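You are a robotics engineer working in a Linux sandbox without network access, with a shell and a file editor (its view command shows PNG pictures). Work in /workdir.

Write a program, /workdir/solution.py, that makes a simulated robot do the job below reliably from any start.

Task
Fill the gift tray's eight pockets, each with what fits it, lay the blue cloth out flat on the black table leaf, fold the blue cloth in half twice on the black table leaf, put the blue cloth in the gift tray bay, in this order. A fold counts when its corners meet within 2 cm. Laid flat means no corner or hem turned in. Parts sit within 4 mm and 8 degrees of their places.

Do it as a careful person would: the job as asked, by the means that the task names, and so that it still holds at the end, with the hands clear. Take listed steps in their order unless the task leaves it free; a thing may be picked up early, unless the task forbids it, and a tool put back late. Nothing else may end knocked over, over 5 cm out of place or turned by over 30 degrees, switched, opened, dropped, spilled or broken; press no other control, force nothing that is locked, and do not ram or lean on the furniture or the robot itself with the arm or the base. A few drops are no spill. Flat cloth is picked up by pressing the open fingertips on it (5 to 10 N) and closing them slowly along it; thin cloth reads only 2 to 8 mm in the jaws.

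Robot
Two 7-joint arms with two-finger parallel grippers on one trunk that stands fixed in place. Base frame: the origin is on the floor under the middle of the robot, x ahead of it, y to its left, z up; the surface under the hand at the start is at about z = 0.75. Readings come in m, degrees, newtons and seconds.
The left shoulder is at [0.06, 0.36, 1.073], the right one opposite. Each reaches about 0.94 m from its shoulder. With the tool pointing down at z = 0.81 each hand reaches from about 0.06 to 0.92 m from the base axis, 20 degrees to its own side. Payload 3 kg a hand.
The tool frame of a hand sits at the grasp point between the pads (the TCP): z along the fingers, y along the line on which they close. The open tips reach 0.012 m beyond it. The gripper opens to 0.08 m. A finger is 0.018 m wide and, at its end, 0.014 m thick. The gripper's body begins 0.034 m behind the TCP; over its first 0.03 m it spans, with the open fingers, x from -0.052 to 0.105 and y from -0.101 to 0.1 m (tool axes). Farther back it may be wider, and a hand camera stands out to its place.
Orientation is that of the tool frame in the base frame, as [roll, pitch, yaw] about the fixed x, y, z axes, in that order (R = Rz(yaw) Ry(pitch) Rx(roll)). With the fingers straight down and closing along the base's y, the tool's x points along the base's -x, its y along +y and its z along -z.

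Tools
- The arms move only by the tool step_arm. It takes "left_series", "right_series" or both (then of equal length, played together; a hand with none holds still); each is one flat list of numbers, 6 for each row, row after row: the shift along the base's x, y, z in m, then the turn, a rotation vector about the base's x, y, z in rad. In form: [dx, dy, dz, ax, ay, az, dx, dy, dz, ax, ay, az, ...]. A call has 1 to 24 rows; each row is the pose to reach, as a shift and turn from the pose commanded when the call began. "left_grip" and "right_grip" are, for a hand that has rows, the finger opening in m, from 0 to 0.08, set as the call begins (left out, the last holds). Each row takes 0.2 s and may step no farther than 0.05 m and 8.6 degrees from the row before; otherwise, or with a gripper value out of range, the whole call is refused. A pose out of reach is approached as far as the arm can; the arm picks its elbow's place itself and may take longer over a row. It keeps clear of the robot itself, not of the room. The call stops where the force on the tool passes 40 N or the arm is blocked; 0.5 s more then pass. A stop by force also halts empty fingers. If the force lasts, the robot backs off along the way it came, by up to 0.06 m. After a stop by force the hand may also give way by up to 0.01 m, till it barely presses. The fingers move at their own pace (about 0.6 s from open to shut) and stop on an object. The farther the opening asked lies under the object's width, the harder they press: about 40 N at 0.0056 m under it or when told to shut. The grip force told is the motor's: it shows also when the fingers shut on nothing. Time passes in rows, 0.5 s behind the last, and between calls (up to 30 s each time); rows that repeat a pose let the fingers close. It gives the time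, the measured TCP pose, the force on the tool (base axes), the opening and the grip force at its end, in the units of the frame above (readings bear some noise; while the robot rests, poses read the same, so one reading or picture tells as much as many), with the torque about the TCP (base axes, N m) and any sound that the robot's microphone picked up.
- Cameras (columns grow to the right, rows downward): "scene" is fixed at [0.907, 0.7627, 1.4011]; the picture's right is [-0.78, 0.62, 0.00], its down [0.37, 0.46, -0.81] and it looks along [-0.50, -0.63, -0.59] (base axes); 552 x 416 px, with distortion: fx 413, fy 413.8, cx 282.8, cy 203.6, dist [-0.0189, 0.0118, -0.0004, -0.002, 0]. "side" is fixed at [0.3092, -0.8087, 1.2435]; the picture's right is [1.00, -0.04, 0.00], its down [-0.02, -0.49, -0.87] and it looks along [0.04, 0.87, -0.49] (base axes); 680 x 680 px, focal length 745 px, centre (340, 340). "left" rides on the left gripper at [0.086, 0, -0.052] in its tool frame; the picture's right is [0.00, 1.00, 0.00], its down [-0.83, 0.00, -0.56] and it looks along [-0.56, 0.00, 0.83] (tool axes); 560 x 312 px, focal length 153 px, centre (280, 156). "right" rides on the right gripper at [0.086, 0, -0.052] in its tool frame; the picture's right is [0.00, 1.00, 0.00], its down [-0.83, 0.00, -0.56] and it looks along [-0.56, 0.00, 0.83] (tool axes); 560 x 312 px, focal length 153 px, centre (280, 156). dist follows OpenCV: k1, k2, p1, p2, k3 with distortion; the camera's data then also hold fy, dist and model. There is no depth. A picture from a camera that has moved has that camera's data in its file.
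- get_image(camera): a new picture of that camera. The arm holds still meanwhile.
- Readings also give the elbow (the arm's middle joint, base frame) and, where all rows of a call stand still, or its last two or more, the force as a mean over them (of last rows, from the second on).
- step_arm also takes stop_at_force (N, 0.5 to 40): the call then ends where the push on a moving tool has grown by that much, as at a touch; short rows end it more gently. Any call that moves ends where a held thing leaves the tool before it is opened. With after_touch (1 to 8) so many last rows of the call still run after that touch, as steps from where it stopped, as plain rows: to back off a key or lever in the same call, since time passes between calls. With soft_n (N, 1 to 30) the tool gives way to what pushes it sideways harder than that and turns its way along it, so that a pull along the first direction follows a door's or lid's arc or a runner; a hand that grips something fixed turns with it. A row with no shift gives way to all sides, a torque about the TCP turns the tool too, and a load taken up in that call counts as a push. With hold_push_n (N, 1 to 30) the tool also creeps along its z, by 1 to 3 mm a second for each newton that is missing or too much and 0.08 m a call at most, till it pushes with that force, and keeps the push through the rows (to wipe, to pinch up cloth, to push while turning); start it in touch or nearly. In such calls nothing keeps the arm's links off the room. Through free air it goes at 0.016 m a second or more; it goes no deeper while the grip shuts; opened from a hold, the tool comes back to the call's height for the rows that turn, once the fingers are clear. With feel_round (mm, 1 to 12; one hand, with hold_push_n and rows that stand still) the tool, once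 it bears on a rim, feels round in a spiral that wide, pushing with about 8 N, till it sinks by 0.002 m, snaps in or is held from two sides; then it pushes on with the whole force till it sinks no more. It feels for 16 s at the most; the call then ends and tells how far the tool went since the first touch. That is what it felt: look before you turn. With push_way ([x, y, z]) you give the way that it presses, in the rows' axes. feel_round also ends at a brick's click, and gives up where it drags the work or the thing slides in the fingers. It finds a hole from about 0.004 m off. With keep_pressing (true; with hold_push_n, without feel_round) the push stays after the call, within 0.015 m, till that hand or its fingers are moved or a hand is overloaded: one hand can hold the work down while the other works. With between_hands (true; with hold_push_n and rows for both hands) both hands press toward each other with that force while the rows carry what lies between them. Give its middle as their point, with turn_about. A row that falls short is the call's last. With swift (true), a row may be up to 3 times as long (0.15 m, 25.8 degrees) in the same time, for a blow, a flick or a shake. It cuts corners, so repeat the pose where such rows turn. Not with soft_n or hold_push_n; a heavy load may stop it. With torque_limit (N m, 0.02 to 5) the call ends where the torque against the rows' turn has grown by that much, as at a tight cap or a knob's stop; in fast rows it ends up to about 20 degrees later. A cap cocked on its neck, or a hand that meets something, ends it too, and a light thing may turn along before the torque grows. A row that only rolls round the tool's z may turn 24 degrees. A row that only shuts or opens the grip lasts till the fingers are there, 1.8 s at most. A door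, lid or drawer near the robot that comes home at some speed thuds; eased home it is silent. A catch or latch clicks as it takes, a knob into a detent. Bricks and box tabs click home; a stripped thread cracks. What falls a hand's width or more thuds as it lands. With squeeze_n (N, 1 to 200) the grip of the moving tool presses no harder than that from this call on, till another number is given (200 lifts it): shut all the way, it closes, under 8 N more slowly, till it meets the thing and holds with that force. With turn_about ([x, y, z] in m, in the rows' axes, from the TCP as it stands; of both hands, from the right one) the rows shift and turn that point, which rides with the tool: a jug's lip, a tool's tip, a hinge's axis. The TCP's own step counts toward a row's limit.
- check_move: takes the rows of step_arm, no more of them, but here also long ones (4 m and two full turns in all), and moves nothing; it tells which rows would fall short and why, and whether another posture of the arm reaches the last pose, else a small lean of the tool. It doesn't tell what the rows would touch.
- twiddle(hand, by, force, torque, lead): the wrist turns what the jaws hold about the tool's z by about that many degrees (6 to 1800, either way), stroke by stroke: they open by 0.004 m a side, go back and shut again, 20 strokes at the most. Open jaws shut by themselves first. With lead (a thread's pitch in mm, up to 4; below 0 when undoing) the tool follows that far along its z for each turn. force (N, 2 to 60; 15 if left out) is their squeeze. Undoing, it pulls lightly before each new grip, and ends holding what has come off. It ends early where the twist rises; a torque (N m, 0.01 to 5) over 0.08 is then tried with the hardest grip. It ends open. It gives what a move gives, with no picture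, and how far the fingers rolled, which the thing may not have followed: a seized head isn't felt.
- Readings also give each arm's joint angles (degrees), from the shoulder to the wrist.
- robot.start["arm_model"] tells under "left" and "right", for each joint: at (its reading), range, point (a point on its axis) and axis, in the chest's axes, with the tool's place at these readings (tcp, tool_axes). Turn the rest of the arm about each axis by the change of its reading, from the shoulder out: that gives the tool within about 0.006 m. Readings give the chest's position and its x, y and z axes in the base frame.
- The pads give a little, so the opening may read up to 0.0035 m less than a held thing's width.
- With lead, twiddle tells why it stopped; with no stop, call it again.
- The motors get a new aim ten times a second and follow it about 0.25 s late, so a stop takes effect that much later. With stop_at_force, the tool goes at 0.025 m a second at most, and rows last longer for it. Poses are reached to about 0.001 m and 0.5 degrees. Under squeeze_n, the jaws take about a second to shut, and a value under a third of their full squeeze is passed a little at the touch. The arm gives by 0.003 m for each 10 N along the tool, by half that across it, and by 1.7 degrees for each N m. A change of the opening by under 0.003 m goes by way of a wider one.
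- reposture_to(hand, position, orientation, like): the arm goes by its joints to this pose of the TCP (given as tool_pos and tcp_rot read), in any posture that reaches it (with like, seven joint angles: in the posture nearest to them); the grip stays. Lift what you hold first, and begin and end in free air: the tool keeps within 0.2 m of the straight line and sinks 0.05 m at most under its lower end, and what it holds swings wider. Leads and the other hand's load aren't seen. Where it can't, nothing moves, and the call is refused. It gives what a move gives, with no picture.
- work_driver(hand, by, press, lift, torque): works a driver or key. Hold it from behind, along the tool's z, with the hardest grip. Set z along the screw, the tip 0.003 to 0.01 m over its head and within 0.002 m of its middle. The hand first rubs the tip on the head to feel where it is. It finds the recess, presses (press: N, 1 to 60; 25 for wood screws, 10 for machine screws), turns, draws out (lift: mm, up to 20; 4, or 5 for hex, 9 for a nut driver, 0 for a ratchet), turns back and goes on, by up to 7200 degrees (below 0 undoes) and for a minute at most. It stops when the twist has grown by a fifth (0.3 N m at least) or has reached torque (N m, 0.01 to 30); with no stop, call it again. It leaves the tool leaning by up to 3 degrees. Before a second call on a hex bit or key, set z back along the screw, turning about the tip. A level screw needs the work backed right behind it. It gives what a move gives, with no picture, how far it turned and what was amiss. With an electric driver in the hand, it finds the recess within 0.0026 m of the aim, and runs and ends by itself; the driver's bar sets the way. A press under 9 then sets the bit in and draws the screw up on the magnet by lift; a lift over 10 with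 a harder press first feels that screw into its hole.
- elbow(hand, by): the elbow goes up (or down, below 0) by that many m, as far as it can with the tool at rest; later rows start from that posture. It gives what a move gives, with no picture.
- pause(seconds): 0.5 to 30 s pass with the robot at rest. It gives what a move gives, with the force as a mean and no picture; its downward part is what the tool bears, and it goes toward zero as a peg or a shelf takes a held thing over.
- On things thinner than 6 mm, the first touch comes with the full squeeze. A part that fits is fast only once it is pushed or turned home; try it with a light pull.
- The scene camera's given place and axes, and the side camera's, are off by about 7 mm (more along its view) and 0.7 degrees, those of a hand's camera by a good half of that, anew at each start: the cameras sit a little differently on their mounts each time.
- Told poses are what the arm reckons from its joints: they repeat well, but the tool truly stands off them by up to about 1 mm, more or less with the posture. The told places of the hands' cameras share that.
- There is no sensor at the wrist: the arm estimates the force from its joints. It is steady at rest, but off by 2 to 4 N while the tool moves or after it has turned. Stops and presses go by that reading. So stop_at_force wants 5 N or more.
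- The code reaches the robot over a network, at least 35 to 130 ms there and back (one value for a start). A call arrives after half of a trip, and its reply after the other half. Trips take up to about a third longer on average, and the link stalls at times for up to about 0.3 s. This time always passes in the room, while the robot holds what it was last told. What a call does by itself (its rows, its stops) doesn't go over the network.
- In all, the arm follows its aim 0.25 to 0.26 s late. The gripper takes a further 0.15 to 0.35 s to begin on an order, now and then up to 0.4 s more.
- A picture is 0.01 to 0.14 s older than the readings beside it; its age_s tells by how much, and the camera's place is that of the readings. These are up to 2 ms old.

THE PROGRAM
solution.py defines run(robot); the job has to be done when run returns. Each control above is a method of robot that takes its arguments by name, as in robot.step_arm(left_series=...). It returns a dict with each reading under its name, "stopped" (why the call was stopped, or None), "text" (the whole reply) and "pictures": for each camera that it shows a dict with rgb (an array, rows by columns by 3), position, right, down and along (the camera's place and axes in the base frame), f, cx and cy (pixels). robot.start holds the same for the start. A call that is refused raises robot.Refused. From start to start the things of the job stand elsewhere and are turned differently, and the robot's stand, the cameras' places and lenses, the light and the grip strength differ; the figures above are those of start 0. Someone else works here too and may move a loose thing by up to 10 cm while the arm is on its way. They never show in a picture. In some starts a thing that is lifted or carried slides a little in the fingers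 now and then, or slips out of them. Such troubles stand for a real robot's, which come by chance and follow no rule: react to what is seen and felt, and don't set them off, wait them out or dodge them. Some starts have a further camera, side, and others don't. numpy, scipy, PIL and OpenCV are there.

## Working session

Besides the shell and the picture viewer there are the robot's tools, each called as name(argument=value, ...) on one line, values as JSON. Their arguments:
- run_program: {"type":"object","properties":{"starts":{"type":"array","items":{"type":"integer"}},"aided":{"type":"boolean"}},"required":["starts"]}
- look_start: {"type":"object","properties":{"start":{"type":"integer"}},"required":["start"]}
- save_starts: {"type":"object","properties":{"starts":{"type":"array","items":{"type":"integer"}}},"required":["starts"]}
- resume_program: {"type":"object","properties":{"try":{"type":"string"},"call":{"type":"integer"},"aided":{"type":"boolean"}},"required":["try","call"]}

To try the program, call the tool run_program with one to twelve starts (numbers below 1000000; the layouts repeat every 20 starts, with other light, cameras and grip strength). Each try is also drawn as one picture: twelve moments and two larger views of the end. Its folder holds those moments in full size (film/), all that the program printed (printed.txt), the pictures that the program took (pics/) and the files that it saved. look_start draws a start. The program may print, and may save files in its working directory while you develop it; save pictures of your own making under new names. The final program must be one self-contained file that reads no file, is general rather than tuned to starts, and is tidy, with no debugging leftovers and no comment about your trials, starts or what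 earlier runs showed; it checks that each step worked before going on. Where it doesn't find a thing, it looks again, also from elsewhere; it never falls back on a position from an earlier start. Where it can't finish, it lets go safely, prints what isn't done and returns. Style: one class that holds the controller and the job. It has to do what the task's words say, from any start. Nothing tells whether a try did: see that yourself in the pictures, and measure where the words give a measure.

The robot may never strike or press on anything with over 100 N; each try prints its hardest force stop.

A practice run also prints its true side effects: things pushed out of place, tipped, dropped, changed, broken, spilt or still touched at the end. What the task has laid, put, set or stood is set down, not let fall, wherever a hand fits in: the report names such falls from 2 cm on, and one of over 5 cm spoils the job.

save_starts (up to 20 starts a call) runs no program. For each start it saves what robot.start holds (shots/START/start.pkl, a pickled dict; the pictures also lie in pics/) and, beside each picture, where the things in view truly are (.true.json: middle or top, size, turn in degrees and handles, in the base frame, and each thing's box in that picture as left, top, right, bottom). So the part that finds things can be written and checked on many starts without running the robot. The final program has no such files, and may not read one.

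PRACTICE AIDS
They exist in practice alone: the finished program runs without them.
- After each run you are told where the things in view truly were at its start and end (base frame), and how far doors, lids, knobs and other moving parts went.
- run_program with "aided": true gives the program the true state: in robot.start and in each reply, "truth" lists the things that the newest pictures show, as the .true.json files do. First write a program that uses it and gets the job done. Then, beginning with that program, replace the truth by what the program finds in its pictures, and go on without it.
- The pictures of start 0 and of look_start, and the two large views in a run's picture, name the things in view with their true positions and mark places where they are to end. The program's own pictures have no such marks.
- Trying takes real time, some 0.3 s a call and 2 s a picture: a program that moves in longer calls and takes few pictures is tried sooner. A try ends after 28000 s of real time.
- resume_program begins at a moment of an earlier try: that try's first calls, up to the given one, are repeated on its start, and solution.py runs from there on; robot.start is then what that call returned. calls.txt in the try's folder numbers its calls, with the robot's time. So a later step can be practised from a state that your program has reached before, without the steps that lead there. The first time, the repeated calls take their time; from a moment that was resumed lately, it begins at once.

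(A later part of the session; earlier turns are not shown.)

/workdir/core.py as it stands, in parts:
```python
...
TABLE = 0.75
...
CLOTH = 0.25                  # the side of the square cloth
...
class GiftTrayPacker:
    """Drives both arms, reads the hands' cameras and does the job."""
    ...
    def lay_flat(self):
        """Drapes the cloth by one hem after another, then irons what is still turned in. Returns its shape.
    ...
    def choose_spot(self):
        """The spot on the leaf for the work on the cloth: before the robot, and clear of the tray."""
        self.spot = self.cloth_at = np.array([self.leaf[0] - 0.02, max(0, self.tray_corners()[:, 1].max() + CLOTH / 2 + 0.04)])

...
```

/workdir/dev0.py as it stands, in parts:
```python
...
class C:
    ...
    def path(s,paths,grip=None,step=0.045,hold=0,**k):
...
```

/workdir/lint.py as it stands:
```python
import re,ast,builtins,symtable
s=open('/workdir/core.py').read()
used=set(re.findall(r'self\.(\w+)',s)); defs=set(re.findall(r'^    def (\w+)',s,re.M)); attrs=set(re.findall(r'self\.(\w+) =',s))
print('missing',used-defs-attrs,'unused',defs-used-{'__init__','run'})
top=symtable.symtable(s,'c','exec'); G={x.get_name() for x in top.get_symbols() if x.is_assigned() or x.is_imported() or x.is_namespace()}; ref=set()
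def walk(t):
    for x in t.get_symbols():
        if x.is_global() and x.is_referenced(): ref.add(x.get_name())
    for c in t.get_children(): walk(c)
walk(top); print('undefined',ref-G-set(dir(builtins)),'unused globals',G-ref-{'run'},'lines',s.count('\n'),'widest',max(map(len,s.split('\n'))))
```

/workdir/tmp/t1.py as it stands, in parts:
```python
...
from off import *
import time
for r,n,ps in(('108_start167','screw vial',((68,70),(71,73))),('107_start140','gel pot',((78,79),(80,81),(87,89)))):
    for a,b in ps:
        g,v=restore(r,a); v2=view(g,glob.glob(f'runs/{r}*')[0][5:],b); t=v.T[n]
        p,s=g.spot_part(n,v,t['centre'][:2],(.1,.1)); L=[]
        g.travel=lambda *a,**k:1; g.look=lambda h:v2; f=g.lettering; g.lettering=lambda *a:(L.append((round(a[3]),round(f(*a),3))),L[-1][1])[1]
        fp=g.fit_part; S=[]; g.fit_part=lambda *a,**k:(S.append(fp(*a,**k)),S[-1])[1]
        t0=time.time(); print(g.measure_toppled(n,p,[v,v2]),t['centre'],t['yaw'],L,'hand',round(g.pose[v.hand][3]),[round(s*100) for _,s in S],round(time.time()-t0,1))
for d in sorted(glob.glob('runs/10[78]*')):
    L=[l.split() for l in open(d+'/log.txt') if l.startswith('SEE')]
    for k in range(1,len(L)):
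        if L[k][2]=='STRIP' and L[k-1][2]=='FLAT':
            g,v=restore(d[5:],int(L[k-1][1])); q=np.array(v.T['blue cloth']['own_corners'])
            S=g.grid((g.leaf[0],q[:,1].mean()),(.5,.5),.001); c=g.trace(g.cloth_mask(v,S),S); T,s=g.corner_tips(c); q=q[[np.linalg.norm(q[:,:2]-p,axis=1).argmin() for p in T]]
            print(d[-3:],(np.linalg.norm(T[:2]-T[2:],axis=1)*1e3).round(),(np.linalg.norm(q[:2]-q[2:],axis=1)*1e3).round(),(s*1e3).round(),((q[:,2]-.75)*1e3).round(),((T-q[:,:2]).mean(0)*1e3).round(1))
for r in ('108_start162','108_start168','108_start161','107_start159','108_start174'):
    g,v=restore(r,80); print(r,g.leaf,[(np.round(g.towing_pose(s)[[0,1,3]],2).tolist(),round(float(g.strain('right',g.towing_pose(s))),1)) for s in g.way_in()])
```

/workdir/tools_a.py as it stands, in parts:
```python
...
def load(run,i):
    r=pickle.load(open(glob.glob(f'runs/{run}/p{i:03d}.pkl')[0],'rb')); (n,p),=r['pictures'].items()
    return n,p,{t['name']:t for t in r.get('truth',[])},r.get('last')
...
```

```bash
cd /workdir && cp solution.py tmp/solution_final.py && sed -n 76,93p solution.py && sed -n 264,277p solution.py && sed -n 557,598p solution.py && tail -4 solution.py; python3 - <<'E'
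import glob,os
L=[l.split() for l in open('runs/122_start230/calls.txt')]
G=[l for l in L if l[3]=='get_image']
P=sorted(glob.glob('runs/122_start230/pics/*.png'),key=lambda f:int(os.path.basename(f).split('_')[0]))
P=[os.path.basename(p) for p in P if not os.path.basename(p).startswith('000')]
print(len(G),len(P))
print([(p,g[0],g[1]) for p,g in zip(P,G) if 560<int(p.split('_')[0])<745])
E
```

```text
    def __init__(self, robot):
        self.robot = robot
        self.reading = robot.pause(seconds=0.5)
        self.ordered = {hand: self.measured(hand) for hand in HANDS}
        self.pose = {hand: np.r_[self.ordered[hand][0], 0, 0] for hand in HANDS}
        self.mount = {hand: np.zeros(6) for hand in HANDS}
        self.leaf = None
        self.tray = None
        self.spot = None
        self.cloth_at = None
        self.chance = np.random.default_rng(0)
        self.seen = {}
        self.failed = {name: [] for name in PARTS}
        self.moved = []
        self.packed = set()

    # ------------------------------------------------------------------ geometry

    def look(self, hand):
        """A picture from the hand, with its colours scaled so that the black leaf reads (1, 1, 1)."""
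        picture = self.robot.get_image(camera=hand)["pictures"][hand]
        rgb = np.asarray(picture["rgb"], np.float32)
        sample = cv2.blur(rgb, (5, 5))[:200:3, ::3].reshape(-1, 3)
        grey = sample[np.ptp(sample, axis=1) <= 0.25 * sample.max(1)]
        level = grey.sum(1)
        rgb = rgb / np.maximum(grey[level <= 1.6 * np.percentile(level, 25)].mean(0), 1)
        return Record(hand=hand, rgb=rgb, hsv=cv2.cvtColor(cv2.GaussianBlur(rgb, (0, 0), 0.7), cv2.COLOR_RGB2HSV),
                      axes=np.c_[picture["right"], picture["down"], picture["along"]],
                      place=np.array(picture["position"]), f=picture["f"],
                      centre=np.array([picture["cx"], picture["cy"]]) - 0.5,
                      tool=self.measured(hand), gap=self.gap(hand))

    def find_leaf_and_tray(self):
        for x, height in ((0.5, 0.45), (0.4, 0.5), (0.6, 0.4)):
            self.travel({hand: self.lookout(hand, (x, 0.3 * SIDE[hand]), height) for hand in HANDS}, grip=0.08)
            views = [self.look(hand) for hand in HANDS]
            self.leaf = self.spot_leaf(views)
            if self.leaf is not None:
                self.tray = self.spot_tray(views[1])
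                return self.find_tray()
        raise RuntimeError("the black table leaf was not found")

    def find_tray(self):
        """Looks for the tray from above where it was, then from elsewhere."""
        spots = [(self.leaf[0], y) for y in (-0.35, -0.1, -0.55, 0.15)]
        for spot in spots if self.tray is None else [self.tray[:2]] + spots:
            self.travel({"right": self.lookout("right", spot, 0.28)})
            pose = self.spot_tray(self.look("right"))
            if pose is not None:
                self.tray = pose
                return
        raise RuntimeError("the gift tray was not found")

    def calibrate_right(self):
        """Learns how the right camera sits on its mount from views of the foam from all round."""
        for _ in range(3):
            middle, views = self.to_base(self.tray, [0, np.mean(FOAM_Y), 0])[:2], []
            for yaw, aside, z in ((0, 0.1, 0.11), (-75, 0, 0.08), (0, -0.1, 0.11), (105, 0, 0.08)):
                spot = middle + 0.03 * self.heading(yaw) + [0, aside]
                point = self.in_reach("right", spot)
                lean = 20 * (yaw == 0 and np.linalg.norm(point - spot) > 0.005)
                self.go("right", self.hand_pose("right", np.r_[point, TABLE + z], yaw, lean), rest=1)
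                views.append(self.look("right"))
            seeds = [self.spot_tray(view, self.tray) for view in views]
            if all(seed is not None for seed in seeds):
                pose, share = self.fit_tray(views, self.tray, reaches=(3, 3, 2), seeds=seeds,
                                            mount_play=[0.5] * 3 + [0.005] * 3)
                if share > 0.7:
                    self.tray = pose
                    return
            self.mount["right"] = np.zeros(6)
            self.find_tray()
        raise RuntimeError("the pockets could not be measured")



def run(robot):
    GiftTrayPacker(robot).run()
166 166
[('565_right.png', '511', '941.0'), ('596_right.png', '541', '1005.9'), ('598_right.png', '543', '1008.0'), ('600_right.png', '545', '1009.8'), ('608_right.png', '553', '1027.4'), ('633_right.png', '577', '1081.8'), ('635_right.png', '579', '1083.6'), ('644_right.png', '587', '1104.7'), ('669_right.png', '611', '1158.7'), ('671_right.png', '613', '1160.5'), ('678_right.png', '620', '1175.1'), ('701_right.png', '642', '1232.7'), ('703_right.png', '644', '1234.5'), ('712_right.png', '653', '1255.7'), ('736_right.png', '676', '1307.0'), ('738_right.png', '678', '1308.7')]
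```

```bash
cd /workdir && python3 - <<'E'
import time,calendar
end=time.time()+43*60
src=open('core.py').read().replace('''def run(robot):
    GiftTrayPacker(robot).run()''',f'''import time
class Dev(GiftTrayPacker):
    first = True
    def choose_hem(self, cloth, ironed, stalled):
        stalled, self.first = (2 if self.first else stalled), False
        print("drape; stalled", stalled)
        return super().choose_hem(cloth, ironed, stalled)
    def see_cloth(self):
        cloth = super().see_cloth()
        print(round(self.reading["clock"] - self.t0), "s, open", round(cloth.area / CLOTH ** 2, 2))
        if time.time() > {end} or self.reading["clock"] - self.t0 > 400:
            raise RuntimeError("test time is up")
        return cloth

def run(robot):
    p = Dev(robot)
    p.t0 = p.reading["clock"]
    p.leaf, p.tray = np.array([0.468, 0.05]), np.array([0.441, -0.285, TABLE, 9.0, 0.0])
    p.choose_spot()
    try:
        p.lay_flat()
        print("flat")
    except RuntimeError as e:
        print(e)
''')
assert 'class Dev' in src
open('solution.py','w').write(src)
E
python3 -c "import solution"; sed -n 487,508p core.py | grep -n "r_\["
```

```text
17:                best = score.max(), np.r_[spots.reshape(-1, 2)[score.argmax()], TABLE, yaw, 0]
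```

resume_program(try="122_start230", call=678)

```text
start 230: the program crashed; ended at 1310 s after 2 calls; force stops 1, the hardest at 40 N; side effects: none; picture: runs/124_start230/film.png
truly, at the start (base frame, m): gift tray middle [0.44, -0.284, 0.758], turned 9.0 degrees; cleaner bottle middle [0.417, 0.253, 0.763], turned -158.0 degrees; mini driver middle [0.348, 0.411, 0.758], turned -64.0 degrees; lens brush middle [0.447, 0.433, 0.759], turned 54.0 degrees; gel pot middle [0.493, 0.331, 0.761], turned 132.0 degrees; pad pot middle [0.577, 0.063, 0.76], turned -173.0 degrees; screw vial middle [0.602, 0.132, 0.763], turned -86.0 degrees; hook box middle [0.477, 0.166, 0.759], turned 38.0 degrees; wax cube middle [0.529, 0.4, 0.761], turned -179.0 degrees; blue cloth middle [0.435, 0.018, 0.768], its own corners [[0.42, 0.122, 0.751], [0.406, 0.011, 0.752], [0.385, -0.054, 0.761], [0.49, 0.028, 0.751]], 28% lying open; black table leaf top [0.468, 0.05, 0.75], turned -90.0 degrees; gift tray bay top [0.431, -0.225, 0.753], turned 9.0 degrees; left temple arm middle [0.7, -0.109, 0.779], turned to -0.0 degrees (shut 85.0, open 0.0); box near end wall middle [0.696, 0.216, 0.806], turned to 3.0 degrees (shut 0.0, open 90.0); box near end wall middle [0.695, 0.214, 0.803], turned to 0.0 degrees (shut 0.0, open 90.0); corner tab middle [0.704, 0.262, 0.805], turned to 0.0 degrees (shut 0.0, open 90.0)
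truly, at the end (base frame, m): gift tray middle [0.441, -0.285, 0.758], turned 9.0 degrees; cleaner bottle middle [0.418, -0.365, 0.767], turned 8.0 degrees; mini driver middle [0.405, -0.328, 0.762], turned 10.0 degrees; lens brush middle [0.498, -0.314, 0.763], turned 9.0 degrees; gel pot middle [0.516, -0.354, 0.765], turned -135.0 degrees; pad pot middle [0.483, -0.396, 0.764], turned -179.0 degrees; screw vial middle [0.527, -0.394, 0.767], turned -77.0 degrees; hook box middle [0.396, -0.411, 0.763], turned 9.0 degrees; wax cube middle [0.442, -0.403, 0.765], turned -171.0 degrees; blue cloth middle [0.528, 0.032, 0.754], its own corners [[0.526, 0.18, 0.768], [0.479, -0.04, 0.768], [0.483, -0.117, 0.754], [0.455, 0.111, 0.772]], 52% lying open; black table leaf top [0.468, 0.05, 0.75], turned -90.0 degrees; gift tray bay top [0.431, -0.227, 0.753], turned 9.0 degrees; corner tab middle [0.691, 0.169, 0.807], turned to 5.0 degrees (shut 0.0, open 90.0); corner tab middle [0.691, 0.166, 0.804], turned to 0.0 degrees (shut 0.0, open 90.0); left temple arm middle [0.7, -0.109, 0.779], turned to -0.0 degrees (shut 85.0, open 0.0); box near end wall middle [0.696, 0.216, 0.806], turned to 3.0 degrees (shut 0.0, open 90.0)
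truly, parts that move: left temple arm turns from 85 (shut) to 0 (open) degrees: -0 at the start, -0 to -0 on the way, -0 at the end; box near end wall turns from 0 (shut) to 90 (open) degrees: 3 at the start, 3 to 3 on the way, 3 at the end; box near end wall turns from 0 (shut) to 90 (open) degrees: 0 at the start, 0 to 0 on the way, 0 at the end; corner tab turns from 0 (shut) to 90 (open) degrees: 0 at the start, 0 to 90 on the way, 0 at the end; lid ear turns from 0 (shut) to 90 (open) degrees: 0 at the start, 0 to 0 on the way, 0 at the end; lid ear turns from 0 (shut) to 90 (open) degrees: 0 at the start, 0 to 0 on the way, 0 at the end; box near end wall turns from 0 (shut) to 90 (open) degrees: 3 at the start, 0 to 90 on the way, 3 at the end; corner tab turns from 0 (shut) to 90 (open) degrees: 5 at the start, 0 to 5 on the way, 5 at the end
Traceback (most recent call last):
  File "solution.py", line 1669, in run
    p.lay_flat()
    ~~~~~~~~~~^^
  File "solution.py", line 1406, in lay_flat
    cloth, ironed, stalled = self.see_cloth(), [], 0
                             ~~~~~~~~~~~~~~^^
  File "solution.py", line 1657, in see_cloth
    cloth = super().see_cloth()
  File "solution.py", line 1126, in see_cloth
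    self.travel({"right": self.lookout("right", place, 0.32)}, grip=0.08, rest=1)
    ~~~~~~~~~~~^^^^^^^^^^^^^^^^^^^^^^^^^^^^^^^^^^^^^^^^^^^^^^^^^^^^^^^^^^^^^^^^^^
  File "solution.py", line 211, in travel
    return self.move(ways, **options)
           ~~~~~~~~~^^^^^^^^^^^^^^^^^
  File "solution.py", line 169, in move
    if not self.send({hand: poses[:24] for hand, poses in rows.items()}, grip, options):
           ~~~~~~~~~^^^^^^^^^^^^^^^^^^^^^^^^^^^^^^^^^^^^^^^^^^^^^^^^^^^^^^^^^^^^^^^^^^^
  File "solution.py", line 187, in send
    self.reading = self.robot.step_arm(**call)
                   ~~~~~~~~~~~~~~~~~~~^^^^^^^^
Refused: row 1 steps farther than a row can; nothing moved
```

```bash
cd /workdir && cp tmp/solution_final.py solution.py && cmp solution.py core.py
```

```text
(no output)
```

```bash
cd /workdir && python3 - <<'E'
import glob,json,numpy as np
from scipy.spatial.transform import Rotation as R
ax=lambda f:(lambda j:np.c_[j['right'],j['down'],j['along']])(json.load(open(f)))
ref=ax('start0/pics/000_right.json')
ang=lambda f:np.degrees(R.from_matrix(ax(f)@ref.T).magnitude())
print('hand turned from the start pose at the resumed moment: %.1f deg'%ang('runs/122_start230/pics/738_right.json'))
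fs=[f for h in('left','right') for p in('shots/*/pics/000_%s.json','runs/12[23]_*/pics/000_%s.json') for f in glob.glob(p%h)]
print('real starts:',len(fs)//2,'largest turn %.1f deg'%max(map(ang,fs)))
E
cmp solution.py tmp/solution_final.py && echo "solution.py is the file of run 123"; grep -c "class Dev\|truth\|open(" solution.py; grep -n "^import\|^from\|^class\|^def " solution.py; python3 lint.py | tail -2
```

```text
hand turned from the start pose at the resumed moment: 20.0 deg
real starts: 33 largest turn 0.4 deg
solution.py is the file of run 123
0
7:from contextlib import suppress
8:from itertools import permutations, product
9:from types import SimpleNamespace as Record
11:import cv2
12:import numpy as np
13:from scipy import ndimage
14:from scipy.optimize import least_squares
15:from scipy.spatial.transform import Rotation
73:class GiftTrayPacker:
1649:def run(robot):
missing set() unused set()
undefined set() unused globals set() lines 1650 widest 139
```

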